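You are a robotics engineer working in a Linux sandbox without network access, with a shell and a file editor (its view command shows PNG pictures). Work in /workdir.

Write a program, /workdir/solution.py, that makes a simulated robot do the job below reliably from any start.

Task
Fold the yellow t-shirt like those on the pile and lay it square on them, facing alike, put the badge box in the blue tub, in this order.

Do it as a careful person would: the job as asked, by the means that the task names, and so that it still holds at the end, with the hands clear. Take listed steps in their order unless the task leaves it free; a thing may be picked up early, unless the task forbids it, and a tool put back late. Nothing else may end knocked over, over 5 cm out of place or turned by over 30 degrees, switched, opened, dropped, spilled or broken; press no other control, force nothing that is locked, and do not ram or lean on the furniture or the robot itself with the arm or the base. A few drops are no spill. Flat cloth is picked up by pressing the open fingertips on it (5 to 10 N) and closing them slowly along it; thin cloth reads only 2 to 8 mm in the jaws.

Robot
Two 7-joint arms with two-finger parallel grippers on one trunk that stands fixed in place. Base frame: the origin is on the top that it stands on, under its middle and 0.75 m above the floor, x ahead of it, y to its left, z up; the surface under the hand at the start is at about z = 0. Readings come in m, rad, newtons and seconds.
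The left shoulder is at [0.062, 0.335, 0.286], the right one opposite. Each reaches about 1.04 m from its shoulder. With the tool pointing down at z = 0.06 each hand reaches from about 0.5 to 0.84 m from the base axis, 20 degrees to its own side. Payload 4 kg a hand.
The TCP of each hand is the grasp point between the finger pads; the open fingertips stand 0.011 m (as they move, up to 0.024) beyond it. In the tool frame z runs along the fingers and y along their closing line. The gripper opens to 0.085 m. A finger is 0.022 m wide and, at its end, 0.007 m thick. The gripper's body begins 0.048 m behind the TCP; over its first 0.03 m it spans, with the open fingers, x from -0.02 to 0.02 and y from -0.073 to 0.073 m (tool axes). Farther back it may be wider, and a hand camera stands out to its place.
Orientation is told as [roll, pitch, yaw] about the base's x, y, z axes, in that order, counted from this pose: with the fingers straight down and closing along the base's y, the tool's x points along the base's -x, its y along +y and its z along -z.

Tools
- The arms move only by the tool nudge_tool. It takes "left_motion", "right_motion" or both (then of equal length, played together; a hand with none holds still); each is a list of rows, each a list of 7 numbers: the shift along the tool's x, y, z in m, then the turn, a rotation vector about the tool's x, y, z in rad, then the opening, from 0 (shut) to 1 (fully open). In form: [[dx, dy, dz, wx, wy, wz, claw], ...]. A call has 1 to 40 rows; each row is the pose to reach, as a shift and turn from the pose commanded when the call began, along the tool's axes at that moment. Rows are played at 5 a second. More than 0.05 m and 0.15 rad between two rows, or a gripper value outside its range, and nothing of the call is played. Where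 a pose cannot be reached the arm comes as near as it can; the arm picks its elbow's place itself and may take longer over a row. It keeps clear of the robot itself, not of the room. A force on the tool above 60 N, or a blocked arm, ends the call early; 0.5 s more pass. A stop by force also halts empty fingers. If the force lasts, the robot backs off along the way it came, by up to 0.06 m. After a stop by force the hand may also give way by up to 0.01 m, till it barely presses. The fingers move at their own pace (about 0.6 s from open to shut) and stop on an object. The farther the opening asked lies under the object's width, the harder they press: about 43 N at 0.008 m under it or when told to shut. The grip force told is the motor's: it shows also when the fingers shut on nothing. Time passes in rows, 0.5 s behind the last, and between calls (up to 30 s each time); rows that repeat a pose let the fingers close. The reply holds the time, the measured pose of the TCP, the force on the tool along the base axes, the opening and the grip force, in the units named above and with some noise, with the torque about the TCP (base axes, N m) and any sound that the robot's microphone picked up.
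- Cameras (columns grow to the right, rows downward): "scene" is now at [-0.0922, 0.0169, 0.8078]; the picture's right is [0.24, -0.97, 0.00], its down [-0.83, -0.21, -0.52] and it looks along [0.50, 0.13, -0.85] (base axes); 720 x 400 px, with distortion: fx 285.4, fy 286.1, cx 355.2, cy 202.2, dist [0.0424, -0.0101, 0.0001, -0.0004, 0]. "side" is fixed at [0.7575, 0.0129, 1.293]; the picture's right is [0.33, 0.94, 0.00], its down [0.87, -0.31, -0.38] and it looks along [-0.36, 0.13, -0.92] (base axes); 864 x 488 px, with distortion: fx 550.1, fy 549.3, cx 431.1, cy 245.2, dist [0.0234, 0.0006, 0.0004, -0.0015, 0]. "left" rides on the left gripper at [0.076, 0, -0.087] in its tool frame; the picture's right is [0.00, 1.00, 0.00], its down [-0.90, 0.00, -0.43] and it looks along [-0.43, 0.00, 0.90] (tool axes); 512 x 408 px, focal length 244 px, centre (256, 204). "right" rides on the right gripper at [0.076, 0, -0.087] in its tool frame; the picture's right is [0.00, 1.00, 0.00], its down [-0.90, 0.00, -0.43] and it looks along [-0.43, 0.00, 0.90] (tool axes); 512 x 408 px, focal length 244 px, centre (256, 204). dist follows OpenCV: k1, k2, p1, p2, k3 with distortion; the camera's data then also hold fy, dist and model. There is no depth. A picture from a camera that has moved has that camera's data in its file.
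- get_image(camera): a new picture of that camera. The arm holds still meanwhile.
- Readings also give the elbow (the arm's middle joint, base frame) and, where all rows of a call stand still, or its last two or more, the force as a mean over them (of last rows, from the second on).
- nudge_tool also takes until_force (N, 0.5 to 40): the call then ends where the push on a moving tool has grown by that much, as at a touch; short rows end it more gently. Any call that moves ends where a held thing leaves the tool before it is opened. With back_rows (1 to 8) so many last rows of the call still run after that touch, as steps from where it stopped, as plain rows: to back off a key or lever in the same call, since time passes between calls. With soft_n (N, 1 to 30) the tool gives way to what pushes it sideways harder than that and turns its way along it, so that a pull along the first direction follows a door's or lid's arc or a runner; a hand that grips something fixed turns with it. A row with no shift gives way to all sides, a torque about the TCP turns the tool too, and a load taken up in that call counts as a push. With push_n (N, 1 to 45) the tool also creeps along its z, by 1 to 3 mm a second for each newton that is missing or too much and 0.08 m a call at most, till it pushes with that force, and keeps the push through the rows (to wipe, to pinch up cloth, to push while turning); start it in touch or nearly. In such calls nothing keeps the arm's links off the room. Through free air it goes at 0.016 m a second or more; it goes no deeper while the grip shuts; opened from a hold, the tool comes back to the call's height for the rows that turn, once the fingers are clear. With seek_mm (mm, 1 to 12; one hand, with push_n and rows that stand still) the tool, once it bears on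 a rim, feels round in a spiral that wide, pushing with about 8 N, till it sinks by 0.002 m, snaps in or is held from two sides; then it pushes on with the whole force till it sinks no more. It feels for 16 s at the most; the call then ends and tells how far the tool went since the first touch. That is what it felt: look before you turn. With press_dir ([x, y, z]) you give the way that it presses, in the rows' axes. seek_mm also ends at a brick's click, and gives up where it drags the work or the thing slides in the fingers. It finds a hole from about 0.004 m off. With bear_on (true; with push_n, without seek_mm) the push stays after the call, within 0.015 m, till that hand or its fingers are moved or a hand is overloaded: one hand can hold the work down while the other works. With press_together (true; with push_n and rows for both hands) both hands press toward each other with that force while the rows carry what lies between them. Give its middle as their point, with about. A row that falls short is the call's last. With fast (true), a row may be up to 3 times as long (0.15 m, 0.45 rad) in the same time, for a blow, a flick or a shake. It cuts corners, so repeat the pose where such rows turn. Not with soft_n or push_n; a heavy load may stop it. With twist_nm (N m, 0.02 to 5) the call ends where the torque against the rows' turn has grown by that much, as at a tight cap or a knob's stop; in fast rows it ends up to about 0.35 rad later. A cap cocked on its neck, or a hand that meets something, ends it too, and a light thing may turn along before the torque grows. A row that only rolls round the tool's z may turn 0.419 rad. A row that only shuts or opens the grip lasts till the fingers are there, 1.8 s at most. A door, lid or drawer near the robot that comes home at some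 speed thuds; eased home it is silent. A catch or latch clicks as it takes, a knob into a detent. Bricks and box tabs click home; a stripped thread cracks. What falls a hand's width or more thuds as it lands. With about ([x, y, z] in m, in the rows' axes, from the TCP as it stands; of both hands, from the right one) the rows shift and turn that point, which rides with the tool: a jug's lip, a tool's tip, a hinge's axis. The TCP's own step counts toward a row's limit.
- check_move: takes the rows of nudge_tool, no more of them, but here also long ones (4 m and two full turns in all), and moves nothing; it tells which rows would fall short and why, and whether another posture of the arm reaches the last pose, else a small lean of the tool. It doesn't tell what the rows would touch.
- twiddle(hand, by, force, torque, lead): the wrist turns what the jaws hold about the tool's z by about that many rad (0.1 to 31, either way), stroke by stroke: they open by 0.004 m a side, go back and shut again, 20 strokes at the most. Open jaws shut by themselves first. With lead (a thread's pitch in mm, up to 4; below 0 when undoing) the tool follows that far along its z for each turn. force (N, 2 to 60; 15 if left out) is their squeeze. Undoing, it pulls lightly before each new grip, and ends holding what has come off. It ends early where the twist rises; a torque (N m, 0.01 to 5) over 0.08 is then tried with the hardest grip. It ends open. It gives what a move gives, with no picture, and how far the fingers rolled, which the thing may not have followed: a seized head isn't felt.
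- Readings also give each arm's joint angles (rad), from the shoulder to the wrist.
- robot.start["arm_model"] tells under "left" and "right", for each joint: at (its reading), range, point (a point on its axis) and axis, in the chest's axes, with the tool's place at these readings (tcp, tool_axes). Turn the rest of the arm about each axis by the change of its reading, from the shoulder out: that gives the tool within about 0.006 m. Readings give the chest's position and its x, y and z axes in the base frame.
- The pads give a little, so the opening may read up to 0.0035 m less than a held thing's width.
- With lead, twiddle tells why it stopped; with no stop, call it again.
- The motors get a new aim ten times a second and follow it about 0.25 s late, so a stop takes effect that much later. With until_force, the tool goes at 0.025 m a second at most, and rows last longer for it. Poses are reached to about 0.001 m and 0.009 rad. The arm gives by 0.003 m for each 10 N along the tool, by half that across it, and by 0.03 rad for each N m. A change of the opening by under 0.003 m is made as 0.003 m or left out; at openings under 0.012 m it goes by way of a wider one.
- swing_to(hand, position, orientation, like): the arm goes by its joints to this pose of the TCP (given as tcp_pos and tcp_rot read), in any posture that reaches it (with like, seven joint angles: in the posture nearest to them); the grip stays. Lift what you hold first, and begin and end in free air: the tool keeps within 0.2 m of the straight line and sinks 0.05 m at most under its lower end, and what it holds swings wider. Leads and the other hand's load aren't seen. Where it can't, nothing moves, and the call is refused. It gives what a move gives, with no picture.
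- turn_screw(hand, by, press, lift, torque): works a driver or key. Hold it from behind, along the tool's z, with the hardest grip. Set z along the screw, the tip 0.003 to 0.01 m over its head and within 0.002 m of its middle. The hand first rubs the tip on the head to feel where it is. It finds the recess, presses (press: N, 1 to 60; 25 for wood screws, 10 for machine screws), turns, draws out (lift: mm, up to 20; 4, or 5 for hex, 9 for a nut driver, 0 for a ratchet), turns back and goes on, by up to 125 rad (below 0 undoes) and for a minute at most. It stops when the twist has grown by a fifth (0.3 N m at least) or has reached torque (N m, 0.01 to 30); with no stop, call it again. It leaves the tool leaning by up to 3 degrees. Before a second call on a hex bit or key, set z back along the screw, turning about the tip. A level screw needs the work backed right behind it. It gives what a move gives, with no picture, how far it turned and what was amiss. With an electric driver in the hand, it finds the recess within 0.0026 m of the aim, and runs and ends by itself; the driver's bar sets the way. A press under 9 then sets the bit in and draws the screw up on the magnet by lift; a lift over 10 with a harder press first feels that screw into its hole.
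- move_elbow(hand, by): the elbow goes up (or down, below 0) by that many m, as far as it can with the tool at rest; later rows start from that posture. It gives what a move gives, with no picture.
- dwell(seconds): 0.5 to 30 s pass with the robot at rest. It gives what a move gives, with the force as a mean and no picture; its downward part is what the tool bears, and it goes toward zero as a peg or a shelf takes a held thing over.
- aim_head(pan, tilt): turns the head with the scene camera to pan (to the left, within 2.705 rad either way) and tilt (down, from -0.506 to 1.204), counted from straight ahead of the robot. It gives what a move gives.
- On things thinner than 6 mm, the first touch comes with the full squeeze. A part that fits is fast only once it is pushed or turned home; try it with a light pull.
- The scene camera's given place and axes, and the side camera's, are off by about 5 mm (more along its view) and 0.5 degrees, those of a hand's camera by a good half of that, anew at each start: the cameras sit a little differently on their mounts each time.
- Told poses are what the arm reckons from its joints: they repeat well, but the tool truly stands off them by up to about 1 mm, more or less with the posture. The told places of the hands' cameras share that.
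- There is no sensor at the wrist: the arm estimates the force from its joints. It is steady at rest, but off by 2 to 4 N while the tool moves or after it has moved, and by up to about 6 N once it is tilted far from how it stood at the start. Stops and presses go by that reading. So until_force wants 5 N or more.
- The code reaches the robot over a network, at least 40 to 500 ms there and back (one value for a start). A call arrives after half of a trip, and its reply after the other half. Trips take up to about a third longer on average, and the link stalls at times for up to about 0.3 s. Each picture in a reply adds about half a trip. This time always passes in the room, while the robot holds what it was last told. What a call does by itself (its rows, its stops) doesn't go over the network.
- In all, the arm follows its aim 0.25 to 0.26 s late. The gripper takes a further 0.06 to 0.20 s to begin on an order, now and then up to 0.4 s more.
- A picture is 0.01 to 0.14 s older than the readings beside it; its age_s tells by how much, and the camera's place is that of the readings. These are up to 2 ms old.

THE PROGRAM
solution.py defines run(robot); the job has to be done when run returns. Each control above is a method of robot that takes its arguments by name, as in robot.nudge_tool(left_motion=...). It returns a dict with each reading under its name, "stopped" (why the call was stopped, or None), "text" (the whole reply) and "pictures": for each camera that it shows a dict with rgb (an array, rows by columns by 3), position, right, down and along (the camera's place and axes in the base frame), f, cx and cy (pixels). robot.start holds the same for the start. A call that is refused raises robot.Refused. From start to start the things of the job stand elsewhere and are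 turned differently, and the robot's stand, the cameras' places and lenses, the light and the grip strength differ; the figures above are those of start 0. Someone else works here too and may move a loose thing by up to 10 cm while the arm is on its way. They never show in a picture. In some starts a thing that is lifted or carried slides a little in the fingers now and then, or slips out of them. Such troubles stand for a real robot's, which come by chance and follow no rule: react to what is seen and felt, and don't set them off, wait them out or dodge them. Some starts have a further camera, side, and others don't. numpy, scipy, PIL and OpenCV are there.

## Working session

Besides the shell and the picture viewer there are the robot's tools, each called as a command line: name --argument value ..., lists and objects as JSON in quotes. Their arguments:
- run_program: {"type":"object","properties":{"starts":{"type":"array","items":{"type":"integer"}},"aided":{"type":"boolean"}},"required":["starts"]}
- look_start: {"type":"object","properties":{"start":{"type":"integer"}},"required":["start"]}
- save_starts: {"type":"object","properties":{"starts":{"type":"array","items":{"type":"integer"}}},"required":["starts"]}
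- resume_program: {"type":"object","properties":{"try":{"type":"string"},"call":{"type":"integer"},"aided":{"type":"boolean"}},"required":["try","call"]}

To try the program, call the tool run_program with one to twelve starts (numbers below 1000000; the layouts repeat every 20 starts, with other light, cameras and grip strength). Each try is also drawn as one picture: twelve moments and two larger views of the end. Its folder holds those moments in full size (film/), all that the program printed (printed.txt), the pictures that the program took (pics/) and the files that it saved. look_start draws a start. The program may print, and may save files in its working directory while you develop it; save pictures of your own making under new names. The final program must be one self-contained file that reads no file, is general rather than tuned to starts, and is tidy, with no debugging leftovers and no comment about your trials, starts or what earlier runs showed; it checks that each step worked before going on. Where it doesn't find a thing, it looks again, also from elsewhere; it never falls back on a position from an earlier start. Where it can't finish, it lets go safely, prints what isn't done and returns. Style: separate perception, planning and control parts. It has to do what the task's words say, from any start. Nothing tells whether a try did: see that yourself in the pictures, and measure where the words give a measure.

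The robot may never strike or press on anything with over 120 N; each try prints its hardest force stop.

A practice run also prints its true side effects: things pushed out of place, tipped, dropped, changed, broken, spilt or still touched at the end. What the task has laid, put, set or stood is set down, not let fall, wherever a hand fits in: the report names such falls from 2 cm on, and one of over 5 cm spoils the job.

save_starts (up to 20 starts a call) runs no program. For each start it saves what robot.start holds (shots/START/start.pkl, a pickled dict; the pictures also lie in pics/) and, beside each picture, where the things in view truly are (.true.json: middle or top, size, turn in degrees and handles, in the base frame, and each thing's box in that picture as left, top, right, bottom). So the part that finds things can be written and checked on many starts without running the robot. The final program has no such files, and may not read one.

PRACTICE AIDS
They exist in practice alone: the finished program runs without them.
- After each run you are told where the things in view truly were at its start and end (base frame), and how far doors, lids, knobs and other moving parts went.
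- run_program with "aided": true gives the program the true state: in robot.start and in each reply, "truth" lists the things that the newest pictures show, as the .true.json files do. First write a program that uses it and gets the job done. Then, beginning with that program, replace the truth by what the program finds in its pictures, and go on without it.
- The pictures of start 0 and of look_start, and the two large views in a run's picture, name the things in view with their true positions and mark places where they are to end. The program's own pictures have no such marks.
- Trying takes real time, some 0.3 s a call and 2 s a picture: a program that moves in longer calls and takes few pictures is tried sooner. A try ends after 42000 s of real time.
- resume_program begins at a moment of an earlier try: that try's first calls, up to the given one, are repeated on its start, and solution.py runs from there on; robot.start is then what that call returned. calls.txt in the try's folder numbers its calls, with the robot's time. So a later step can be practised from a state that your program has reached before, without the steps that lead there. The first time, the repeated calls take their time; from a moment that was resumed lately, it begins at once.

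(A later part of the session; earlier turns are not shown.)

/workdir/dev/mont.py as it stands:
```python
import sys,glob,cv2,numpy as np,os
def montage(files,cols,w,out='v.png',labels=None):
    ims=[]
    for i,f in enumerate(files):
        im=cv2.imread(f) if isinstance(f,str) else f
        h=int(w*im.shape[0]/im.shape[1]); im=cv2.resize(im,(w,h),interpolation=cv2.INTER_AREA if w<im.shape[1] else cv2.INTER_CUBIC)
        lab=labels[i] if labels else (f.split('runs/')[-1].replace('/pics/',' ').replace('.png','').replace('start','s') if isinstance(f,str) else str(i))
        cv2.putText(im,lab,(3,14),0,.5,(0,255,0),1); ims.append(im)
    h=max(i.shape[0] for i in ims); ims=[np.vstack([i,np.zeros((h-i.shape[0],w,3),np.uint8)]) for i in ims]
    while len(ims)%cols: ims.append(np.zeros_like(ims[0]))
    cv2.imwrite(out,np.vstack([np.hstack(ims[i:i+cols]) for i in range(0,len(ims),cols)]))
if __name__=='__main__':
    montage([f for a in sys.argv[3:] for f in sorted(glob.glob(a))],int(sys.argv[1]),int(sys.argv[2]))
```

```bash
cd /workdir; cat sim/cloth.py sim/render.py sim/kin.py; for f in x1 x2 x2b x3 x4 x5 x6; do echo "#### $f"; cat sim/$f.py; done; cat sim/mont.py
```

```text
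"""local stand-in cloth: small-step position based dynamics"""
import numpy as np,cv2
from scipy.spatial import Delaunay
from jit import jit,I,F,V
HALF=[(0,.03),(.04,.024),(.074,0),(.201,.055),(.367,.174),(.275,.298),(.24,.281),(.232,.45),(.228,.675)]
OUT=np.array(HALF+[(-u,v) for u,v in HALF[:0:-1]])
def mesh(s):
    B=[]
    for a,b in zip(OUT,np.roll(OUT,-1,0)):
        n=max(1,round(np.linalg.norm(b-a)/s)); B+=[a+(b-a)*k/n for k in range(n)]
    c=(OUT*1000).astype(np.float32); rng=np.random.default_rng(0)
    for j,v in enumerate(np.arange(0,.7,s*.866)):
        for u in np.arange(-20,21)*s+j%2*s/2:
            if cv2.pointPolygonTest(c,(u*1000,v*1000),True)>550*s: B.append(np.array([u,v])+rng.normal(0,.06*s,2))
    U=np.array(B); T=Delaunay(U).simplices
    ar=lambda t:((U[t[1]]-U[t[0]])[0]*(U[t[2]]-U[t[0]])[1]-(U[t[1]]-U[t[0]])[1]*(U[t[2]]-U[t[0]])[0])/2
    T=np.array([t if ar(t)>0 else t[::-1] for t in T if abs(ar(t))>1e-6 and cv2.pointPolygonTest(c,tuple(U[t].mean(0)*1000),True)>.5])
    ed={}
    for t in T:
        for k in range(3): ed.setdefault(tuple(sorted((t[k],t[k-1]))),[]).append(t[k-2])
    return U,T,ed
SP=.022; UV,TRI,_ed=mesh(SP); N=len(UV); NT=len(TRI); NE=len(_ed)
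H=.0004; HH=H*H; SUB=10; GH=H*H*9.81; TH=.003; MASS=.15/N
def coloured(L):
    L=list(L); out=[]
    while L:
        used=set(); rest=[]
        for e in L:
            if used&set(e): rest.append(e)
            else: out.append(e); used|=set(e)
        L=rest
    return out
EDG=np.array(coloured(sorted(_ed,key=lambda e:np.random.default_rng(e[0]*7919+e[1]).random())))
POS=V(N); PRE=V(N); DV=V(N); ACC=V(N); MOV=V(N); HELD=I(N); RUV=V(N); RUV[:,:2]=UV
E0=I(NE); E1=I(NE); EL=F(NE); E0[:],E1[:]=EDG.T; EL[:]=np.linalg.norm(UV[E0]-UV[E1],axis=1)
T0=I(NT); T1=I(NT); T2=I(NT); T0[:],T1[:],T2[:]=TRI.T
_b=[(e[0],e[1],*o) for e,o in _ed.items() if len(o)==2]; NB=len(_b); BI=I(NB*4); BI[:]=np.ravel(_b); BW=V(NB)
for k,q in enumerate(_b):
    x=UV[list(q)]; cr=lambda a,b:abs(a[0]*b[1]-a[1]*b[0]); cot=lambda a,b:a@b/cr(a,b)
    e0,e1,e2,e3,e4=x[1]-x[0],x[2]-x[0],x[3]-x[0],x[2]-x[1],x[3]-x[1]
    c1,c2,c3,c4=cot(e0,e1),cot(e0,e2),cot(-e0,e3),cot(-e0,e4)
    BW[k]=np.array([c3+c4,c1+c2,-c1-c3,-c2-c4])*np.sqrt(1/((cr(e0,e1)+cr(e0,e2))/2))
AREA=.365/N
PAR=F(16); CNT=I(16)   # PAR: 0 bend,1 mu cloth,2 mu table,3 damping,4 compression,5 max speed^2 ; CNT: 0 self,1 obstacle,2 caps,3 boxes,4 attach,5 frames
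def params(lb=.012,mu=.7,mut=.7,damp=1.5,comp=.01): PAR[:5]=[lb**3*9.81/AREA*HH,mu,mut,1-damp*H,comp]
params()
UP=V(4); UP[0,2]=1; UP[1,:3]=[1,1,1]; UP[2,:3]=[1,37,1369]
MC=12000; CI=I(MC*4); CW=V(MC); CN=V(MC)
OI=I(MC*2); OW=V(MC); ON=V(MC); OV=V(MC); OD=F(MC)
CA=V(64); CB=V(64); CAV=V(64); CBV=V(64); CR=F(64); CMU=F(64); CSKIP=I(64)
BC=V(16); BX=V(16); BY=V(16); BS=V(16); BV=V(16)
AI=I(3000); AW=V(1000); AT=V(1000); AV=V(1000); AF=V(1000)
EYE=V(4); EYE[:]=np.eye(4)
HEAD=I(8192); NEXT=I(N); CAP=25*GH
@jit
def rebuild():
    for i in range(8192): HEAD[i]=-1
    lo=POS[0]; hi=lo
    for i in range(N):
        p=POS[i]; lo=min(lo,p); hi=max(hi,p)
        k=int(dot(floor(p*30.0),UP[2]))&8191; NEXT[i]=HEAD[k]; HEAD[k]=i; ACC[i]=0.0-UP[0]*GH
    BS[15]=lo; BC[15]=hi
    n=0
    for t in range(NT):
        i0=T0[t]; i1=T1[t]; i2=T2[t]
        a=POS[i0]; b=POS[i1]; c=POS[i2]
        lo=min(a,min(b,c))-0.006; hi=max(a,max(b,c))+0.006
        b=b-a; c=c-a; m=cross(b,c); q=dot(m,m)
        if q<2e-9: continue
        gb=cross(c,m); gb=gb/q; gc=cross(m,b); gc=gc/q; m=m/sqrt(q)
        f=floor(lo*30.0); k0=int(dot(f,UP[2])); f=floor(hi*30.0)-f
        nx=int(X(f))+1; ny=int(Y(f))*37+1; nz=int(Z(f))*1369+1
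        for kz in range(0,nz,1369):
            for ky in range(0,ny,37):
                for kx in range(nx):
                    j=HEAD[(k0+kx+ky+kz)&8191]
                    while j>=0:
                        p=POS[j]
                        if inside(p,lo,hi) and j!=i0 and j!=i1 and j!=i2:
                            p=p-a; u=dot(p,gb); v=dot(p,gc); d=dot(p,m)
                            if min(min(u,v),1.0-u-v)>-0.08 and abs(d)<0.006 and n<MC and HELD[j]+HELD[i0]+HELD[i1]+HELD[i2]<2:
                                k=n*4; CI[k]=j; CI[k+1]=i0; CI[k+2]=i1; CI[k+3]=i2
                                w=1.0-u-v
                                CW[n]=EYE[0]*w+EYE[1]*u+EYE[2]*v+EYE[3]/(1.0+u*u+v*v+w*w)
                                if d>0.0: CN[n]=m
                                else: CN[n]=-m
                                n+=1
                        j=NEXT[j]
    CNT[0]=n
@jit
def obstacles():
    for k in range(NB):
        j=k*4; i0=BI[j]; i1=BI[j+1]; i2=BI[j+2]; i3=BI[j+3]; w=BW[k]
        a=POS[i0]+DV[i0]*25.0
        c=(POS[i1]+DV[i1]*25.0-a)*Y(w)+(POS[i2]+DV[i2]*25.0-a)*Z(w)+(POS[i3]+DV[i3]*25.0-a)*W(w); c=c*PAR[0]
        ACC[i0]-=c*X(w); ACC[i1]-=c*Y(w); ACC[i2]-=c*Z(w); ACC[i3]-=c*W(w)
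    n=0
    for k in range(CNT[3]):
        a=BX[k]; b=BY[k]; s=BS[k]
        for i in range(N):
            p=POS[i]-BC[k]; z=Z(p)-Z(s)
            if z>0.008: continue
            u=dot(p,a); v=dot(p,b); x=abs(u)-X(s); y=abs(v)-Y(s)
            if max(x,y)>0.008 or z<-0.06 or n>=MC: continue
            m=a*(max(x,0.0)*u/abs(u))+b*(max(y,0.0)*v/abs(v))+UP[0]*max(z,0.0); d=sqrt(dot(m,m))
            if d>1e-5: m=m/d
            elif z>max(x,y): m=UP[0]; d=z
            elif x>y: m=a*(u/abs(u)); d=x
            else: m=b*(v/abs(v)); d=y
            j=n*2; OI[j]=i; OI[j+1]=i; OW[n]=EYE[0]+EYE[2]+EYE[3]*PAR[2]; ON[n]=m; OV[n]=BV[k]; OD[n]=dot(m,POS[i])-d+0.001; n+=1
    for k in range(CNT[2]):
        a=CA[k]; b=CB[k]; r=CR[k]; lo=min(a,b)-r-0.025; hi=max(a,b)+r+0.025
        CA[k]=a+CAV[k]*10.0; CB[k]=b+CBV[k]*10.0
        p=max(lo-BC[15],BS[15]-hi)
        if max(X(p),max(Y(p),Z(p)))>0.0: continue
        b=b-a; bb=dot(b,b)+1e-9
        for e in range(NE):
            i0=E0[e]; p=POS[i0]
            if inside(p,lo,hi):
                i1=E1[e]
                if CSKIP[k]>0 and HELD[i0]+HELD[i1]>0: continue
                c=POS[i1]-p; m=p-a; cc=dot(c,c)+1e-9; x=dot(c,b); y=dot(c,m); z=dot(b,m)
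                u=min(1.0,max(0.0,(x*z-y*bb)/(cc*bb-x*x+1e-12)))
                v=min(1.0,max(0.0,(x*u+z)/bb)); u=min(1.0,max(0.0,(x*v-y)/cc))
                m=m+c*u-b*v; d=sqrt(dot(m,m))+1e-7
                if d<r+0.005 and n<MC:
                    m=m/d; j=n*2; OI[j]=i0; OI[j+1]=i1; w=1.0-u
                    OW[n]=EYE[0]*w+EYE[1]*u+EYE[2]/(u*u+w*w)+EYE[3]*CMU[k]; ON[n]=m; OV[n]=CAV[k]*(1.0-v)+CBV[k]*v; OD[n]=dot(m,p+c*u)+min(r-d,0.0005); n+=1
    CNT[1]=n
@jit
def steps():
    for s in range(SUB):
        for i in range(N):
            p=POS[i]; PRE[i]=p; POS[i]=p+min(0.0012,max(-0.0012,DV[i]))*PAR[3]+ACC[i]
        for e in range(NE):
            i=E0[e]; j=E1[e]; a=POS[i]; b=POS[j]; d=b-a; q=0.5-0.5*EL[e]/sqrt(dot(d,d)+1e-10)
            q=max(q,max(q,-0.5)*PAR[4]); d=d*q; POS[i]=a+d; POS[j]=b-d
        for k in range(CNT[0]):
            e=k*4; i=CI[e]; j=CI[e+1]; i1=CI[e+2]; i2=CI[e+3]; w=CW[k]; m=CN[k]
            p=POS[i]; a=POS[j]-p; b=POS[i1]-p; c=POS[i2]-p
            d=a*X(w)+b*Y(w)+c*Z(w); q=TH+dot(d,m)
            if q>0.0:
                q=min(q,CAP); p=PRE[i]
                d=d-((PRE[j]-p)*X(w)+(PRE[i1]-p)*Y(w)+(PRE[i2]-p)*Z(w)); d=d-m*dot(d,m)
                d=(m*q+d*min(1.0,PAR[1]*q*rsqrt(dot(d,d)+1e-20)))*W(w)
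                POS[i]+=d; POS[j]-=d*X(w); POS[i1]-=d*Y(w); POS[i2]-=d*Z(w)
        for k in range(CNT[1]):
            e=k*2; i=OI[e]; j=OI[e+1]; w=OW[k]; m=ON[k]; c=OV[k]; q=OD[k]+dot(c,m); OD[k]=q
            p=POS[i]*X(w)+POS[j]*Y(w); q=q-dot(p,m)
            if q>0.0:
                d=PRE[i]*X(w)+PRE[j]*Y(w)-p+c; d=d-m*dot(d,m)
                d=(m*q+d*min(1.0,W(w)*q*rsqrt(dot(d,d)+1e-20)))*Z(w)
                POS[i]+=d*X(w); POS[j]+=d*Y(w)
        for k in range(CNT[4]):
            e=k*3; i=AI[e]; j=AI[e+1]; i1=AI[e+2]; w=AW[k]; p=AT[k]+AV[k]; AT[k]=p
            d=(p-POS[i]*X(w)-POS[j]*Y(w)-POS[i1]*Z(w))*W(w); AF[k]+=d
            POS[i]+=d*X(w); POS[j]+=d*Y(w); POS[i1]+=d*Z(w)
        for i in range(N): DV[i]=POS[i]-PRE[i]
    # viscosity along the mesh takes out the ringing
    for e in range(NE):
        i=E0[e]; j=E1[e]; d=(DV[j]-DV[i])*0.02; DV[i]+=d; DV[j]-=d
def frames(n):
    for _ in range(n): rebuild(); obstacles(); steps()
# material sample points (for grips)
_w=np.array([[4,1,1],[1,4,1],[1,1,4],[2,2,2],[3,3,0],[0,3,3],[3,0,3]])/6
SI=np.vstack([np.repeat(TRI,len(_w),0),np.repeat(np.arange(N),3).reshape(-1,3)]); SW=np.vstack([np.tile(_w,(NT,1)),np.tile([1.,0,0],(N,1))])
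_,_k=np.unique(np.round((UV[SI]*SW[...,None]).sum(1),5),axis=0,return_index=True); SI,SW=SI[_k],SW[_k]; SUV=(UV[SI]*SW[...,None]).sum(1)
def samples(k=slice(None)): return np.einsum('ij,ijk->ik',SW[k],POS[:,:3][SI[k]])
def vertex(u,v): return int(np.argmin(np.hypot(UV[:,0]-u,UV[:,1]-v)))
if __name__=='__main__':
    import time
    print(N,NT,NE,NB,len(SI))
    BC[0,:3]=[0,0,-.02]; BX[0,0]=1; BY[0,1]=1; BS[0,:3]=[2,2,.02]; CNT[3]=1
    POS[:,:2]=UV; POS[:,2]=.8+np.random.rand(N)*1e-3; k=vertex(.228,.675); AI[:3]=k; AW[0]=[1,0,0,1]; AT[0]=POS[k]; CNT[4]=1
    for it in range(8):
        if it==5: CNT[4]=0
        t=time.time(); frames(250); print(round(time.time()-t,3),CNT[:2],POS[:,:3].min(0),POS[:,:3].max(0),np.abs(DV).max()/H,np.abs(DV).mean()/H)
    # cantilever check
    for lb in(.008,.012,.02):
        params(lb=lb,damp=8); POS[:,:2]=UV; POS[:,2]=.5; DV[:]=0; ks=np.where(UV[:,1]<.675-.06)[0]; ks=ks[UV[ks,1]>.5]; fx=np.where(UV[:,1]<.5)[0]
        for _ in range(400): frames(1); POS[ks,:2]=UV[ks]; POS[ks,2]=.5; DV[ks]=0; POS[fx,:2]=UV[fx]; POS[fx,2]=.5; DV[fx]=0
        print(lb,POS[vertex(0,.675)])
import numpy as np,cv2
from jit import jit,I,F,V
import cloth as C
MV=20000; MT=30000
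SV=V(MV); SA=V(MV); ST=I(MT*3); SM=F(MT); PX=V(900*700); ZB=F(900*700); RC=I(4); EYE=C.EYE
@jit
def raster():
    w=RC[0]; h=RC[1]
    for t in range(RC[2]):
        k=t*3; a=SV[ST[k]]; b=SV[ST[k+1]]; c=SV[ST[k+2]]
        if min(Z(a),min(Z(b),Z(c)))<=0.0: continue
        lo=min(a,min(b,c)); hi=max(a,max(b,c)); b=b-a; c=c-a; d=X(b)*Y(c)-Y(b)*X(c)
        if abs(d)<1e-6: continue
        p=SA[ST[k]]; q=SA[ST[k+1]]-p; r=SA[ST[k+2]]-p; m=SM[t]
        if m==1.0 and d<0.0: m=2.0
        d=1.0/d
        for y in range(max(0,int(Y(lo))),min(h,int(Y(hi))+1)):
            fy=float(y)-Y(a)
            for x in range(max(0,int(X(lo))),min(w,int(X(hi))+1)):
                fx=float(x)-X(a); u=(fx*Y(c)-fy*X(c))*d; v=(X(b)*fy-Y(b)*fx)*d
                if min(min(u,v),1.0-u-v)>=-1e-4:
                    z=Z(a)+u*Z(b)+v*Z(c); j=y*w+x
                    if z>ZB[j]: ZB[j]=z; PX[j]=(p+q*u+r*v)/z+EYE[3]*m
YEL=np.array([150,108,22.])
def texture():
    T=np.tile(YEL,(700,1600,1)).astype(np.uint8); dark=tuple(map(float,YEL*.6))
    for o in(400,1200):
        pl=lambda P:cv2.polylines(T,[np.int32(np.array(P)*1000+[o,0])],False,dark,2)
        for s in(1,-1): pl([(s*.201,.055),(s*.205,.2),(s*.24,.281)]); pl([(s*.355,.165),(s*.263,.29)])
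        pl([(-.23,.66),(.23,.66)])
    cv2.ellipse(T,(400,0),(92,95),0,0,180,dark,2); cv2.ellipse(T,(400,0),(72,75),0,0,180,dark,2)
    ink=(62,45,62); cv2.putText(T,'Hallo!',(332,185),2,1.5,ink,7)
    for k in range(4): cv2.putText(T,'B',(334+k*34,228),2,1.3,ink,5)
    for k,c in enumerate([(30,25,20),(150,25,15),(175,170,160)]): cv2.rectangle(T,(335+k*43,243),(378+k*43,254),c,-1)
    return T
TEX=texture()
COL=np.array([[0,0,0],[0,0,0],[0,0,0],[150,148,148],[16,15,15],[95,95,95],[150,115,80],[165,25,25],[15,55,125],[150,148,145],[168,160,166],[25,25,30],YEL*.85],np.float32)
_th=np.arange(10)*np.pi/5; _ring=np.array([(-1,.01),(-.7,.7),(0,1),(0,1),(.7,.7),(1,.01)])
_ct=np.array([t for i in range(5) for j in range(10) for t in((i*10+j,i*10+(j+1)%10,i*10+10+j),(i*10+10+j,i*10+(j+1)%10,i*10+10+(j+1)%10))])
def capsule(a,b,r):
    d=b-a+1e-9; d/=np.linalg.norm(d); u=np.cross(d,[.3,.5,.81]); u/=np.linalg.norm(u); v=np.cross(d,u)
    n=(_ring[:,0,None,None]*d+_ring[:,1,None,None]*(np.cos(_th)[:,None]*u+np.sin(_th)[:,None]*v)).reshape(-1,3)
    return np.repeat([a,b],30,0)+r*n,n,_ct
def box(c,R,s):
    P=[];Nn=[];T=[]
    for k in range(3):
        for g in(1,-1):
            i,j=(k+1)%3,(k+2)%3; o=len(P)
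            for a,b in((-1,-1),(1,-1),(1,1),(-1,1)): P.append(c+R[:,k]*g*s[k]+R[:,i]*a*s[i]+R[:,j]*b*s[j]); Nn.append(R[:,k]*g)
            T+=[(o,o+1,o+2),(o,o+2,o+3)]
    return np.array(P),np.array(Nn),np.array(T)
LIGHT=np.array([-.3,.25,.92])
def render(cam,size,parts,rng=None):
    """parts: (points, normals, triangles, material, uv or None)"""
    w,h=size; A=np.array([cam['right'],cam['down'],cam['along']]); o=np.array(cam['position']); f=cam['f']; fy=cam.get('fy',f)
    x=((np.arange(w)-cam['cx'])/f).astype(np.float32)[None]; y=((np.arange(h)-cam['cy'])/fy).astype(np.float32)[:,None]
    D=[x*float(A[0,k])+y*float(A[1,k])+float(A[2,k]) for k in range(3)]; iz=np.maximum(-D[2]/float(o[2]),1e-3); gx=o[0]+D[0]/iz; gy=o[1]+D[1]/iz
    on=(gx>-.05)&(gx<.745)&(gy>-.44)&(gy<.92); Z=ZB[:w*h].reshape(h,w); Z[:]=np.where(on,iz,1e-3); G=PX[:w*h].reshape(h,w,4); G[:]=[0,0,1,0]; G[...,3]=on*10
    nv=nt=0
    for P,Nn,T,m,uv in parts:
        Q=(P-o)@A.T; z=np.where(Q[:,2]>.015,1/np.maximum(Q[:,2],.015),-1); n=len(P)
        SV[nv:nv+n,:3]=np.c_[f*Q[:,0]*z+cam['cx'],fy*Q[:,1]*z+cam['cy'],z]
        Nn=Nn*-np.sign(((P-o)*Nn).sum(1))[:,None]
        SA[nv:nv+n,:3]=np.c_[np.zeros((n,2)) if uv is None else uv,.72+.36*Nn@LIGHT]*z[:,None]
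        ST[nt*3:(nt+len(T))*3]=(T+nv).ravel(); SM[nt:nt+len(T)]=m; nv+=n; nt+=len(T)
    RC[:3]=w,h,nt; raster()
    m=np.rint(G[...,3]).astype(int); im=COL[m]; im[m==0]=[112,98,84]
    u=np.where(m==2,1200-G[...,0]*1000,400+G[...,0]*1000); tx=cv2.remap(TEX,u.astype(np.float32),(G[...,1]*1000).astype(np.float32),cv2.INTER_LINEAR,borderMode=cv2.BORDER_REPLICATE)
    k=(m==1)|(m==2); im[k]=tx[k]; d=1/np.maximum(Z,.4); ao=1-.3*np.clip((d-cv2.GaussianBlur(d,(0,0),2.5))/.004,0,1)
    im*=(G[...,2]*ao)[...,None]; im=cv2.GaussianBlur(im,(0,0),.7)
    if rng is not None: im+=rng.standard_normal(im.shape,np.float32)*2.5
    return np.clip(im,0,255).astype(np.uint8)
def cloth_part(P=None):
    P=C.POS[:,:3].astype(float) if P is None else P; fn=np.cross(P[C.T1]-P[C.T0],P[C.T2]-P[C.T0]); n=np.zeros_like(P)
    for k in(C.T0,C.T1,C.T2): np.add.at(n,k,fn)
    return P,n/(np.linalg.norm(n,axis=1)[:,None]+1e-12),C.TRI,1,C.UV
def lookat(o,t,f,size):
    a=np.array(t,float)-o; a/=np.linalg.norm(a); r=np.cross(a,[1e-4,0,1]); r/=np.linalg.norm(r)
    return dict(position=list(o),right=r,down=np.cross(a,r),along=a,f=f,cx=size[0]/2,cy=size[1]/2)
import numpy as np,pickle
from scipy.spatial.transform import Rotation as Rot
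def tool(az,el,roll=0.):
    """fingers point to azimuth az, el below level (degrees); roll 0: camera up / outward"""
    a,e=np.radians([az,el])
    z=np.array([np.cos(e)*np.cos(a),np.cos(e)*np.sin(a),-np.sin(e)])
    x=np.array([np.sin(e)*np.cos(a),np.sin(e)*np.sin(a),np.cos(e)])
    return np.stack([x,np.cross(z,x),z],1)@Rot.from_rotvec([0,0,np.radians(roll)]).as_matrix()
def rod(a,t):
    K=np.array([[0,-a[2],a[1]],[a[2],0,-a[0]],[-a[1],a[0],0]]); return np.eye(3)+np.sin(t)*K+(1-np.cos(t))*K@K
class Arm:
    def __init__(s,start,h):
        m=start['arm_model'][h]; c=np.array(start['chest position'])
        s.q0=np.array(m['at']); s.rng=np.array(m['range']); s.P=np.array(m['point'])+c; s.A=np.array(m['axis']); s.A/=np.linalg.norm(s.A,axis=1)[:,None]
        s.tcp=np.array(m['tcp'])+c; s.R=np.array(m['tool_axes']).T
    def fk(s,q):
        R=np.eye(3); t=np.zeros(3); P=[];A=[]
        for i in range(7):
            P.append(R@s.P[i]+t); A.append(R@s.A[i])
            Ri=rod(s.A[i],q[i]-s.q0[i]); t=t+R@(s.P[i]-Ri@s.P[i]); R=R@Ri
        return R@s.tcp+t,R@s.R,np.array(P),np.array(A)
    def ik(s,p,R,q,it=60):
        q=q.copy()
        for k in range(it):
            x,Q,P,A=s.fk(q); e=np.r_[p-x,0.3*Rot.from_matrix(R@Q.T).as_rotvec()]
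            if np.linalg.norm(e)<3e-4 and k>3: break
            J=np.vstack([np.cross(A,x-P).T,0.3*A.T])
            Ji=J.T@np.linalg.inv(J@J.T+1e-4*np.eye(6))
            m=s.rng.mean(1); w=s.rng[:,1]-m
            g=-0.15*((q-m)/w)**7; g[2]-=0.02*q[2]
            d=Ji@e+(np.eye(7)-Ji@J)@g
            d*=min(1,0.2/np.abs(d).max()); q=np.clip(q+d,s.rng[:,0]+.03,s.rng[:,1]-.03)
        return q,np.linalg.norm(e[:3]),np.linalg.norm(e[3:])/0.3
if __name__=='__main__':
    np.set_printoptions(precision=2,suppress=True)
    st=pickle.load(open('../shots/0/start.pkl','rb'))
    for h in('left','right'):
        a=Arm(st,h); print(h,np.linalg.norm(a.P[3]-a.P[1]),np.linalg.norm(a.P[5]-a.P[3]),np.linalg.norm(a.tcp-a.P[5]))
        sh=a.P[1]
        for p,el in [((.4,.1,.02),90),((.15,.15,.02),90),((.2,.35,.02),90),((.2,.45,.02),90),((.72,0,.02),90),((.72,.3,.02),90),((.45,.15,.5),70),((.45,.15,.75),30),((.45,.15,.9),0),((.45,.15,1.),-10),((.45,.15,1.1),-30),((.2,.73,.07),90),((.56,.73,.07),90),((.65,.7,.03),90)]:
            az=np.degrees(np.arctan2(p[1]-sh[1],p[0]-sh[0]))
            q=np.array([np.radians(az)*(-1 if h=='left' else 1),.5,0,1.5,0,1,0])
            q,e,r=a.ik(np.array(p),tool(az,el),q,150); print(p,el,round(az),q,round(e,3),round(r,3))
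#### x1
from lab import *
ims=[]
for lb,su in((.012,.367),(.012,.28),(.02,.367),(.02,.28)):
    r,g=fresh(0,lb=lb); xc,y0=.35,-.22; flat(r,xc,y0,True)
    sv=.174-(.367-su)*.717
    hem=np.array([xc+.228-.018,y0+.675-.022]); slv=np.array([xc+su-.025,y0+sv+(.005 if su>.3 else .0)])
    pinch(g,{'left':(hem,45),'right':(slv,0)})
    print(r.held_uv('left').mean(0),r.held_uv('right').mean(0))
    du=su-.228; yl,yr=hem[1],slv[1]
    W=lambda x,z,k=1:{'left':pose('left',(x,yl,z)),'right':pose('right',(x+du*(1-k),yr,z+du*k))}
    g.move(W(.55,.15,.3),{**W(.55,.65),'ease':True}); g.wait(1); ims.append(front(r,t=f'{lb} {su}'))
    g.move({**W(.73,.60),'ease':True}); g.wait(.5)
    g.move(W(.2,.09),speed=.2); ims.append(top(r))
    g.move({'left':pose('left',(.27,yl,.02)),'right':pose('right',(.27+du,yr,.03))},speed=.15)
    g.move({h:g.shifted(h,gap=.05) for h in HANDS},{h:g.shifted(h,(0,0,.1),.05) for h in HANDS}); ims.append(top(r))
show(ims,3,480)
#### x2
from lab import *
ims=[]
for lb in map(float,sys.argv[1:]):
    r,g=fresh(0,lb=lb); xc,y0=.375,-.24; flat(r,xc,y0,True)
    hem=np.array([xc+.143,y0+.675-.016]); sho=np.array([xc+.143,y0+.03+.02])
    pinch(g,{'left':(hem,0),'right':(sho,0)})
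    print(r.held_uv('left').mean(0),r.held_uv('right').mean(0))
    yl,yr=hem[1]+.002,sho[1]-.002; x0=.24
    W=lambda x,z,az=None:{h:pose(h,(x,y,z),azimuth=az and -az*SIDE[h]) for h,y in(('left',yl),('right',yr))}
    g.move(W(.46,.15,90),{**W(x0+.224,.52),'ease':True}); g.wait(1); ims.append(front(r,t=f'{lb}'))
    w=.286-.025
    g.move(W(x0-.01,w,60),speed=.2); ims.append(top(r))
    g.move(W(x0+.14,w-.12,80),W(x0+w,.02,90),W(x0+w+.005,.008,90),speed=.2)
    g.move({h:g.shifted(h,gap=.04) for h in HANDS},{h:g.shifted(h,(0,0,.1),.04) for h in HANDS}); ims.append(top(r))
    E=edges(0); print(lb,E,E[1]-E[0]); r.save(f'/tmp/strip{lb}.pkl')
    xm=E[:,0].mean(); ys=r.point(.12,.025)[1]
    az=pinch(g,{'left':((xm-.12,ys+.02),90),'right':((xm+.12,ys+.02),90)})
    def T(c,z,th,az=None): 
        d=direction(th)*.122; return {'left':pose('left',(*(c-d),z)),'right':pose('right',(*(c+d),z))}
    c=np.array([xm,ys+.02]); r.th['board'].c[1]-=.1; r.th['pile'].c[1]-=.1; yp=r.th['pile'].c[1]
    g.move(T(c+[0,.08],.15,0),T(c+[0,.3],.4,-45),T(c+[0,.55],.66,-90),T(np.array([.3,.5]),.74,-90),T(np.array([.26,yp]),.72,-90),speed=.25); g.wait(1); ims.append(both(r)[:400])
    g.move(T(np.array([.57,yp]),.045+.35,-90),speed=.2); ims.append(both(r)[:400])
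    g.move(T(np.array([.39,yp]),.045+.2,-90),T(np.array([.22,yp]),.075,-90),T(np.array([.21,yp]),.06,-90),speed=.2)
    g.move({h:g.shifted(h,gap=.04) for h in HANDS},{h:g.shifted(h,(0,0,.1),.04) for h in HANDS}); ims.append(top(r,(.38,yp),.6)); print(edges(0),edges(1))
show(ims,6,330)
#### x2b
from lab import *
ims=[]
for lb in map(float,sys.argv[1:]):
    r,g=fresh(0,lb=lb); xc,y0=.375,-.24; flat(r,xc,y0,True)
    hem=np.array([xc+.143,y0+.675-.016]); sho=np.array([xc+.143,y0+.03+.02])
    pinch(g,{'left':(hem,0),'right':(sho,0)})
    print(r.held_uv('left').mean(0),r.held_uv('right').mean(0))
    yl,yr=hem[1]+.002,sho[1]-.002; x0=.24
    W=lambda x,z,az=None:{h:pose(h,(x,y,z),azimuth=az and -az*SIDE[h]) for h,y in(('left',yl),('right',yr))}
    g.move(W(.46,.15,90),{**W(x0+.224,.52),'ease':True}); g.wait(1); ims.append(front(r,t=f'{lb}'))
    w=.286-.025
    g.move(W(x0-.01,w,60),speed=.2); ims.append(top(r))
    g.move(W(x0+.14,w-.12,80),W(x0+w,.02,90),W(x0+w+.005,.008,90),speed=.2)
    g.move({h:g.shifted(h,gap=.04) for h in HANDS},{h:g.shifted(h,(0,0,.1),.04) for h in HANDS}); ims.append(top(r))
    E=edges(0); print(lb,E,E[1]-E[0]); r.save(f'/tmp/strip{lb}.pkl')
    xm=E[:,0].mean(); ys=r.point(.12,.025)[1]
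    az=pinch(g,{'left':((xm-.12,ys+.02),90),'right':((xm+.12,ys+.02),90)})
    def T(c,z,th,az=None): 
        d=direction(th)*.122; return {'left':pose('left',(*(c-d),z)),'right':pose('right',(*(c+d),z))}
    c=np.array([xm,ys+.02]); r.th['board'].c[1]-=.1; r.th['pile'].c[1]-=.1; yp=r.th['pile'].c[1]
    g.move(T(c+[0,.08],.15,0),T(c+[0,.3],.4,-45),T(c+[0,.55],.66,-90),T(np.array([.3,.5]),.74,-90),T(np.array([.26,yp]),.72,-90),speed=.25); g.wait(1); ims.append(both(r)[:400])
    g.move(T(np.array([.57,yp]),.045+.35,-90),speed=.2); ims.append(both(r)[:400])
    g.move(T(np.array([.39,yp]),.045+.2,-90),T(np.array([.22,yp]),.075,-90),T(np.array([.21,yp]),.06,-90),speed=.2)
    g.move({h:g.shifted(h,gap=.04) for h in HANDS},{h:g.shifted(h,(0,0,.1),.04) for h in HANDS}); ims.append(top(r,(.38,yp),.6)); print(edges(0),edges(1))
mont.montage(ims,6,330,out="v2.png")
#### x3
from lab import *
def go(lb):
    ims=[]; r,g=resume(f'/tmp/strip{lb}.pkl'); E=edges(0); xn,xf=E[:,2]; ys=r.point(0,.362)[1]
    g.move({'left':pose('left',(xf,ys+.2,.12),.05),'right':pose('right',(xn,ys-.1,.12),.05)})
    az=pinch(g,{'right':((xn+.016,ys),90),'left':((xf-.016,ys),90)}); half=(xf-xn)/2-.016
    def T(c,z,th): 
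        d=direction(th)*half; return {'left':pose('left',(*(c+d),z)),'right':pose('right',(*(c-d),z))}
    c=np.array([(xn+xf)/2,ys]); r.th['board'].c[1]-=.22; r.th['pile'].c[1]-=.22; r.th['tray'].c[0]=r.th['box'].c[0]=.7
    # collar on the right: after a quarter turn to the left the collar half would face +x, so turn the pile instead for this trial
    g.move({**T(c,.42,0),'ease':True},speed=.25); g.wait(1); ims+=[look(r,(0,-2,.2),(*c,.22),t=f'{lb}'),look(r,(2,0,.2),(*c,.22))]
    g.move({**T(c-[0,.33],.385,0),'ease':True},speed=.15); g.wait(.5)
    g.move(T(c-[0,.1],.14,0),speed=.2); ims.append(look(r,(2,0,.3),(c[0],c[1]-.15,.15)))
    g.move(T(c+[0,.03],.02,0),T(c+[0,.04],.012,0),speed=.15)
    g.move({h:g.shifted(h,gap=.04) for h in HANDS},{h:g.shifted(h,(0,0,.1),.04) for h in HANDS}); ims.append(top(r,(c[0],c[1]-.15),.6)); print(lb,np.ptp(edges(0),axis=0),np.ptp(edges(1),axis=0),C.POS[:,2].max())
    return ims
par(go,[(.008,),(.012,),(.016,),(.022,)],4,440)
#### x4
from lab import *
def vtop(u): return np.interp(u,[.074,.201,.367],[0,.055,.174])
def go(lb,su,up):
    ims=[]; r,g=fresh(0,lb=lb); r.th['basket'].c[:2]=.4,-.8; r.idle(.1)
    # flat, collar away from the robot
    s=1 if up else -1; C.POS[:,0]=.70-C.UV[:,1]; C.POS[:,1]=.05-s*C.UV[:,0]; C.POS[:,2]=.001; C.POS[:,0]=np.maximum(C.POS[:,0],.24-C.POS[:,0]); C.POS[C.UV[:,1]>.58,2]=.005; C.DV[:]=0; r.quiet=0
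    v=vtop(su)+.012
    pinch(g,{h:((.70-v,.05+SIDE[h]*su),0) for h in HANDS},gap=.04)
    W=lambda x,z,az=None:{h:pose(h,(x,.05+SIDE[h]*(su+.002),z),azimuth=az and -az*SIDE[h]) for h in HANDS}
    d=1 if up else -1; xf=.24 if up else .6; w=.375-v-.035
    g.move(W(.55,.2),{**W(.45,.66),'ease':True}); g.move({**W(xf+d*.3,.675-v-.01),'ease':True},speed=.2); g.wait(1); ims.append(look(r,(-2,0,.4),(.5,.05,.4),.95,t=f'{lb} {su} {up}'))
    g.move(W(xf-d*.01,w),speed=.2)
    g.move(W(xf+d*.17,w-.15),W(xf+d*(w+.01),.02),W(xf+d*(w+.02),.008),speed=.2)
    g.move({h:g.shifted(h,gap=.04) for h in HANDS},{h:g.shifted(h,(0,0,.1),.04) for h in HANDS}); ims.append(top(r,(.42,.05),.8))
    print(lb,su,up,'hem',[round(float(d*(r.point(u,.675)-r.point(u,.1))[0]),3) for u in(-.143,0,.143)]); r.save(f'/tmp/half{lb}_{su}_{up}.pkl')
    return ims
par(go,[(lb,su,up) for lb in(.01,.018) for su in(.15,.2,.24) for up in(1,0)],6,330)
#### x5
from lab import *
def vtop(u): return np.interp(u,[.074,.201,.367],[0,.055,.174])
def release(g): g.move({h:g.shifted(h,gap=.04) for h in HANDS},{h:g.shifted(h,(0,0,.1),.04) for h in HANDS})
def G(lb,lift):
    ims=[]; r,g=fresh(0,lb=lb); xc,y0=.42,-.22; flat(r,xc,y0,True)
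    X={'right':xc-.215,'left':xc+.215}; yf=y0+.375
    g.move({h:pose(h,(X[h],yf,.15),.05) for h in HANDS})
    az=pinch(g,{h:((X[h],yf),90) for h in HANDS},gap=.04)
    W=lambda y,z:{h:pose(h,(X[h],y,z)) for h in HANDS}
    g.move(W(yf-.03,.15),{**W(yf-.1,lift),'ease':True},speed=.2); g.wait(1); ims.append(look(r,(0.3,-2,.4),(xc,yf-.1,.2),.8,t=f'G {lb} {lift}'))
    g.move(W(yf-.1+.03,.27),W(yf-.1+.30,.02),W(yf-.1+.31,.008),speed=.2); release(g); ims.append(top(r,(xc,.15),.85))
    print('G',lb,lift,[round(float((r.point(u,.675)-r.point(u,.075))[1]),3) for u in(-.143,0,.143)]); r.save(f'/tmp/G{lb}_{lift}.pkl')
    return ims
def H7(lb,su,lift):
    ims=[]; r,g=fresh(0,lb=lb); xc,y0=.42,-.22; flat(r,xc,y0,False); v=vtop(su)+.015
    X={'right':xc-su,'left':xc+su}; ys=y0+v; ye=y0+.75-v
    g.move({h:pose(h,(X[h],ys,.15),.05) for h in HANDS})
    az=pinch(g,{h:((X[h],ys),0) for h in HANDS},gap=.04)
    W=lambda y,z:{h:pose(h,(X[h],y,z)) for h in HANDS}
    g.move(W(ys+.04,lift*.5),W(ys+.15,lift),W(ys+.35,lift),speed=.2); ims.append(look(r,(1,-2,1),(xc,ys+.25,.1),.8,t=f'H7 {lb} {su} {lift}'))
    g.move(W(ye-.15,lift),W(ye-.02,.03),W(ye-.01,.008),speed=.2); release(g); ims.append(top(r,(xc,.3),.85))
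    r.save(f'/tmp/H{lb}_{su}_{lift}.pkl'); return ims
def go(k,*a): return {'G':G,'H':H7}[k](*a)
par(go,[('G',lb,l) for lb in(.009,.014,.02) for l in(.31,)]+[('H',lb,su,l) for lb in(.009,.014,.02) for su,l in((.11,.08),(.143,.08),(.143,.16))],6,330)
#### x6
from lab import *
def go(lb,vs,line,gap,st):
    ims=[]; r,g=resume(f'/tmp/G{lb}_0.31.pkl'); ghost(r); n=r.point(0,.03); 
    x=r.point(0,.2)[0]+.143; yn=n[1]-.03; yb=C.POS[:,1].max()
    ya,yb=yn+vs,yb-.022
    gpinch(g,{'right':((x,ya),90-line),'left':((x,yb),90-line)},gap=gap); half=(yb-ya)/2+st
    print(lb,r.held_uv('right').tolist()[::3],r.held_uv('left').tolist()[::3])
    def T(c,z,th): 
        d=direction(th)*half; return {'left':pose('left',(*(c+d),z),0,th-line,90),'right':pose('right',(*(c-d),z),0,th-line,90)}
    c=np.array([x,(ya+yb)/2]); top_=.045
    g.move(T(c-[.05,0],.2,90),{**T(c-[.12,0],.6,90),'ease':True},speed=.25)
    r.th['board'].c[1]-=.36; r.th['pile'].c[1]-=.36; r.th['tray'].c[0]=r.th['box'].c[0]=.7; P=r.th['pile'].c
    cx=P[0]-.186+vs+half; y0=P[1]+.143; w=.286-.025
    g.move({**T(np.array([cx,y0-.224]),.6,0),'ease':True,'rows':12},speed=.25); g.wait(1); ims+=[look(r,(0.3,-2,.2),(cx,y0-.2,.33),.8,t=f'{lb} {vs} {line} {gap} {st}'),look(r,(0,2,.2),(cx,y0-.2,.33),.8)]
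    g.move(T(np.array([cx,y0-.224]),.52+top_,0),T(np.array([cx,y0+.01]),w+top_,0),speed=.2); ims.append(look(r,(2,-.5,.5),(cx,y0-.1,.2),.7))
    g.move(T(np.array([cx,y0-.14]),w-.12+top_,0),T(np.array([cx,y0-w]),.02+top_,0),T(np.array([cx,y0-w-.005]),.012+top_,0),speed=.2)
    release(g); g.move({h:g.shifted(h,(0,.3*SIDE[h],.2)) for h in HANDS}); r.th['pile'].mat=9; ims.append(top(r,P[:2],.55)); print(lb,vs,line,'x',edges(0)-P[0],'y',edges(1)-P[1],C.POS[:,2].max())
    return ims
par(go,[(lb,.085,0,.04,.005) for lb in(.009,.014,.02)]+[(.014,.085,90,.04,.005)],4,440)
import sys,glob,cv2,numpy as np,os
def montage(files,cols,w,out='/workdir/sim/v.png',labels=None):
    ims=[]
    for i,f in enumerate(files):
        im=cv2.imread(f) if isinstance(f,str) else f
        h=int(w*im.shape[0]/im.shape[1]); im=cv2.resize(im,(w,h),interpolation=cv2.INTER_AREA if w<im.shape[1] else cv2.INTER_CUBIC)
        lab=labels[i] if labels else (f.split('runs/')[-1].replace('/pics/',' ').replace('.png','').replace('start','s') if isinstance(f,str) else str(i))
        cv2.putText(im,lab,(3,14),0,.5,(0,255,0),1); ims.append(im)
    h=max(i.shape[0] for i in ims); ims=[np.vstack([i,np.zeros((h-i.shape[0],w,3),np.uint8)]) for i in ims]
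    while len(ims)%cols: ims.append(np.zeros_like(ims[0]))
    cv2.imwrite(out,np.vstack([np.hstack(ims[i:i+cols]) for i in range(0,len(ims),cols)]))
if __name__=='__main__':
    montage([f for a in sys.argv[3:] for f in sorted(glob.glob(a))],int(sys.argv[1]),int(sys.argv[2]))
```

```bash
cd /workdir; cat solution.py; ls dev runs runs/005_start0 runs/005_start0/pics | head -120
```

```text
import numpy as np, time, os, sys, cv2, json
from scipy.spatial.transform import Rotation as Rot
np.set_printoptions(precision=3,suppress=True,linewidth=200)
R0=np.diag([-1.,1,-1])
H=('left','right'); OTHER={'left':'right','right':'left'}; SIDE={'left':1,'right':-1}
SH={'left':np.array([.06,.33,.286]),'right':np.array([.06,-.33,.286])}
def rpy(v): return Rot.from_euler('xyz',v).as_matrix()@R0
def tool(az,el,roll=0.):
    a,e=np.radians([az,el])
    z=np.array([np.cos(e)*np.cos(a),np.cos(e)*np.sin(a),-np.sin(e)])
    x=np.array([np.sin(e)*np.cos(a),np.sin(e)*np.sin(a),np.cos(e)])
    return np.stack([x,np.cross(z,x),z],1)@Rot.from_rotvec([0,0,np.radians(roll)]).as_matrix()
def azim(h,p): return np.degrees(np.arctan2(p[1]-SH[h][1],p[0]-SH[h][0]))
def steep(h,p,lim=0.70):
    d=np.hypot(*(np.array(p[:2])-SH[h][:2]))
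    for el in np.arange(90,-35,-1.):
        e=np.radians(el)
        if np.hypot(d-.31*np.cos(e),p[2]+.31*np.sin(e)-.286)<lim: return el
    return el
def pose(h,p,roll=0,el=None,az=None,g=0):
    return np.array([*p,azim(h,p) if az is None else az,steep(h,p) if el is None else el,roll,g],float)
def project(p,X):
    X=np.asarray(X,float)-np.asarray(p['position'])
    z=np.maximum(X@np.asarray(p['along']),1e-3); x=X@np.asarray(p['right'])/z; y=X@np.asarray(p['down'])/z
    if 'dist' in p:
        k1,k2,p1,p2,k3=p['dist']; r=np.minimum(x*x+y*y,4); s=1+r*(k1+r*(k2+r*k3))
        x,y=x*s+2*p1*x*y+p2*(r+2*x*x),y*s+p1*(r+2*y*y)+2*p2*x*y
    return np.stack([p['f']*x+p['cx'],p.get('fy',p['f'])*y+p['cy']],-1)
def yellow(rgb):
    r,g,b=cv2.GaussianBlur(rgb.astype(np.float32),(0,0),0.8).transpose(2,0,1)
    return (b<0.55*r)&(g-b>0.55*(r-b))&(g<r*1.0)&(r>25)
def plane_mask(p,X):
    uv=project(p,X).astype(np.float32)
    return cv2.remap(yellow(p['rgb']).astype(np.uint8),uv[...,0],uv[...,1],cv2.INTER_NEAREST)
def biggest(m):
    m=cv2.morphologyEx(m,cv2.MORPH_OPEN,np.ones((3,3),np.uint8))
    n,l,st,_=cv2.connectedComponentsWithStats(m)
    return l==1+np.argmax(st[1:,4]) if n>1 else m>0
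class Out(Exception): pass
_LOG=open("log.txt","w")
def print(*a,flush=True): _LOG.write(" ".join(map(str,a))+"\n"); _LOG.flush()
class Bot:
    def __init__(s,robot,deadline):
        s.r=robot; s.last=robot.start; s.dead=deadline; s.c={}; s.cmd={}; s.t0=time.time(); s.truth=None; s.n=0
        for h in H: s.sync(h)
        s.note(s.last)
    def sync(s,h): s.cmd[h]=(np.array(s.last[h+'_tcp_pos']),rpy(s.last[h+'_tcp_rot']))
    def note(s,r):
        for t in r.get('truth',[]) or []:
            if t['name']=='yellow t-shirt': s.truth=t
    def call(s,name,**kw):
        if time.time()>s.dead: raise Out()
        t=time.time(); t0=s.last.get('t',0); r=getattr(s.r,name)(**kw); s.n+=1
        if 'left_tcp_pos' in r: s.last=r
        s.note(r)
        print(f"[{s.n}] {name} {kw.get('camera','')} t={r.get('t')} dt={r.get('t',t0)-t0:.1f} real={time.time()-t:.0f} clock={time.strftime('%H:%M:%S')} stop={r.get('stopped')}",flush=True)
        return r
    def show(s,h):
        r=s.last; print('    ',h,r[h+'_tcp_pos'],'err',np.array(r[h+'_tcp_pos'])-s.cmd[h][0],'F',r[h+'_force'],'w',r[h+'_width'],'q',np.round(r[h+'_joint angles'],2),flush=True)
    def swing(s,h,P):
        R=tool(*P[3:6]); e=Rot.from_matrix(R@R0).as_euler('xyz')
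        s.call('swing_to',hand=h,position=list(map(float,P[:3])),orientation=list(map(float,e)),like=[float(-SIDE[h]*np.radians(P[3])),.3,0,1.5,0,1.3,float(SIDE[h]*np.radians(P[5]))])
        s.c[h]=P.copy(); s.c[h][6]=min(1,s.last[h+'_width']/.085); s.sync(h); s.show(h)
    def play(s,*segs,step=0.08,turn=0.25,**kw):
        """each seg: dict hand->pose, optional n / step"""
        hands=[h for h in H if any(h in g for g in segs)]; cur={h:s.c[h].copy() for h in hands}; tr={h:[] for h in hands}
        for g in segs:
            n=g.get('n',1); st=g.get('step',step)
            for h in hands:
                if h in g:
                    a,b=cur[h],g[h]; Rs=[tool(*(a+(b-a)*k/8)[3:6]) for k in range(9)]
                    ang=8*max(Rot.from_matrix(Rs[k].T@Rs[k+1]).magnitude() for k in range(8))
                    n=max(n,int(np.ceil(np.linalg.norm((b-a)[:3])/st)),int(np.ceil(ang/turn)))
            for h in hands:
                b=g.get(h,cur[h]); tr[h]+=[cur[h]+(b-cur[h])*k/n for k in range(1,n+1)]; cur[h]=b.copy()
        N=len(tr[hands[0]])
        for i in range(0,N,40):
            a={}; fast=False
            for h in hands:
                p,R=s.cmd[h]; rows=[]; pp,RR=p,R
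                for P in tr[h][i:i+40]:
                    Q=tool(*P[3:6])
                    fast|=np.linalg.norm(P[:3]-pp)>0.0495 or Rot.from_matrix(RR.T@Q).magnitude()>0.148; pp,RR=P[:3],Q
                    rows.append([*map(float,R.T@(P[:3]-p)),*map(float,Rot.from_matrix(R.T@Q).as_rotvec()),float(np.clip(P[6],0,1))])
                a[h+'_motion']=rows
            if fast: a['fast']=True
            r=s.call('nudge_tool',**a,**kw); print('     rows',len(rows),'fast',fast)
            for h in hands:
                P=tr[h][i:i+40][-1]; s.c[h]=P.copy(); s.cmd[h]=(P[:3].copy(),tool(*P[3:6])); s.show(h)
                if r['stopped'] or kw or np.linalg.norm(np.array(r[h+'_tcp_pos'])-P[:3])>0.012:
                    s.sync(h); s.c[h][:3]=s.cmd[h][0]
            if r['stopped'] or kw: print('     TEXT',[l for l in r['text'].split('\n') if not l.startswith(('left_','right_','chest','head','t:'))])
            if r['stopped']: break
        return r
    def at(s,h,dz=0,g=None,z=None):
        P=s.c[h].copy(); P[2]+=dz
        if z is not None: P[2]=z
        if g is not None: P[6]=g
        return P
    def pic(s,cam):
        r=s.call('get_image',camera=cam); t=s.truth
        print('     truth',t['own_corners'],'neck',t['neck'],'open',t['lies_open'],flush=True)
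        return r['pictures'][cam]
DEADLINE=1798746480
LANE=int(os.getcwd().split('start')[-1].split('_')[0])
def things(r):
    for t in r.get('truth',[]):
        if t['name'] in('shirt board','folded yellow t-shirt','badge box','blue tub','helper tray'): print('   ',t['name'],t['centre'],t['yaw'],t['tilt'])
def look(B,y=.70):
    B.play({'left':pose('left',(.42,y,.42),azim('left',(.42,y)),90,g=1)}); r=B.call('get_image',camera='left'); things(r); return r
def P(p,xaz,g=1,el=90): return pose('left',p,azim('left',p)-xaz,el,g=g)
def run(robot):
    B=Bot(robot,DEADLINE)
    B.swing('right',pose('right',(.4,-.15,.35),0,90)); B.swing('left',pose('left',(.42,.62,.42),0,90))
    r=look(B)
    if LANE==0:
        B.play({'left':P((.378,.913,.12),90)},{'left':P((.378,.913,.0125),90),'step':.03})
        B.play({'left':P((.378,.81,.0125),90),'step':.02}); B.call('get_image',camera='side')
        B.play({'left':P((.378,.70,.0125),90),'step':.02})
        B.play({'left':P((.378,.72,.0125),90)},{'left':P((.378,.72,.15),90)}); look(B,.55)
        B.play({'left':P((.378,.34,.15),-90)},{'left':P((.378,.34,.0125),-90),'step':.03})
        B.play({'left':P((.378,.45,.0125),-90),'step':.02})
        B.play({'left':P((.378,.561,.0125),-90),'step':.02})
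        B.play({'left':P((.378,.54,.0125),-90)},{'left':P((.378,.54,.15),-90)}); look(B)
    if LANE==1:
        B.play({'left':P((.376,.73,.12),0)},{'left':P((.376,.73,.07),0),'step':.03})
        B.play({'left':P((.376,.73,.03),0),'step':.004},until_force=10)
        B.play({'left':B.at('left'),'n':3},{'left':P((.376,.63,B.c['left'][2]),0),'step':.015},push_n=15)
        B.play({'left':B.at('left',.1)}); look(B)
    if LANE==2:
        B.swing('left',pose('left',(.35,.88,.4),0,90))
        for p in[(.45,.45,.4),(.56,.47,.4),(.22,.47,.08),(.45,.6,.35),(.3,.61,.2),(.22,.61,.08)]:
            B.play({'right':pose('right',p,0,steep('right',p,.72))},step=.045,turn=.14); B.call('get_image',camera='side')
    if LANE==3:
        b=[t for t in r['truth'] if t['name']=='badge box'][0]; t=[t for t in r['truth'] if 'tub' in t['name']][0]; tc=t.get('top',t.get('centre'))
        x=(b['yaw']+90)%180-90; c=b['centre']
        B.play({'left':P((c[0],c[1],.16),x)}); B.call('get_image',camera='left')
        B.play({'left':P((c[0],c[1],.037),x),'step':.03}); B.play({'left':B.at('left',g=.046/.085)})
        B.play({'left':B.at('left',.1)},{'left':P((tc[0],tc[1],.14),t['yaw'],g=.046/.085)}); B.call('get_image',camera='left')
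        B.play({'left':P((tc[0],tc[1],.05),t['yaw'],g=.046/.085)}); B.play({'left':B.at('left',z=.03),'step':.004},until_force=6)
        B.play({'left':B.at('left',g=.75)},{'left':B.at('left',.12,g=.75)}); look(B)
dev:
base.py
c1.py
col.py
e2.py
e3.py
geo.py
kin.py
m1.py
m_left0.png
m_left1.png
m_scene0.png
m_scene1.png
m_side0.png
m_side1.png
mk.sh
mock.py
mont.py
t1.py
v.png
v2.png
v2.py
v3.py

runs:
002_start1
003_start0
004_start0
004_start1
004_start10
004_start11
004_start2
004_start3
004_start4
004_start5
004_start6
004_start7
004_start8
004_start9
005_start0
005_start1
005_start2
005_start3

runs/005_start0:
calls.txt
film
film.png
log.txt
pics
printed.txt
solution.py

runs/005_start0/pics:
000_left.json
000_left.png
000_right.json
000_right.png
000_scene.json
000_scene.png
000_side.json
000_side.png
006_left.json
006_left.png
010_side.json
010_side.png
015_left.json
015_left.png
023_left.json
023_left.png
```

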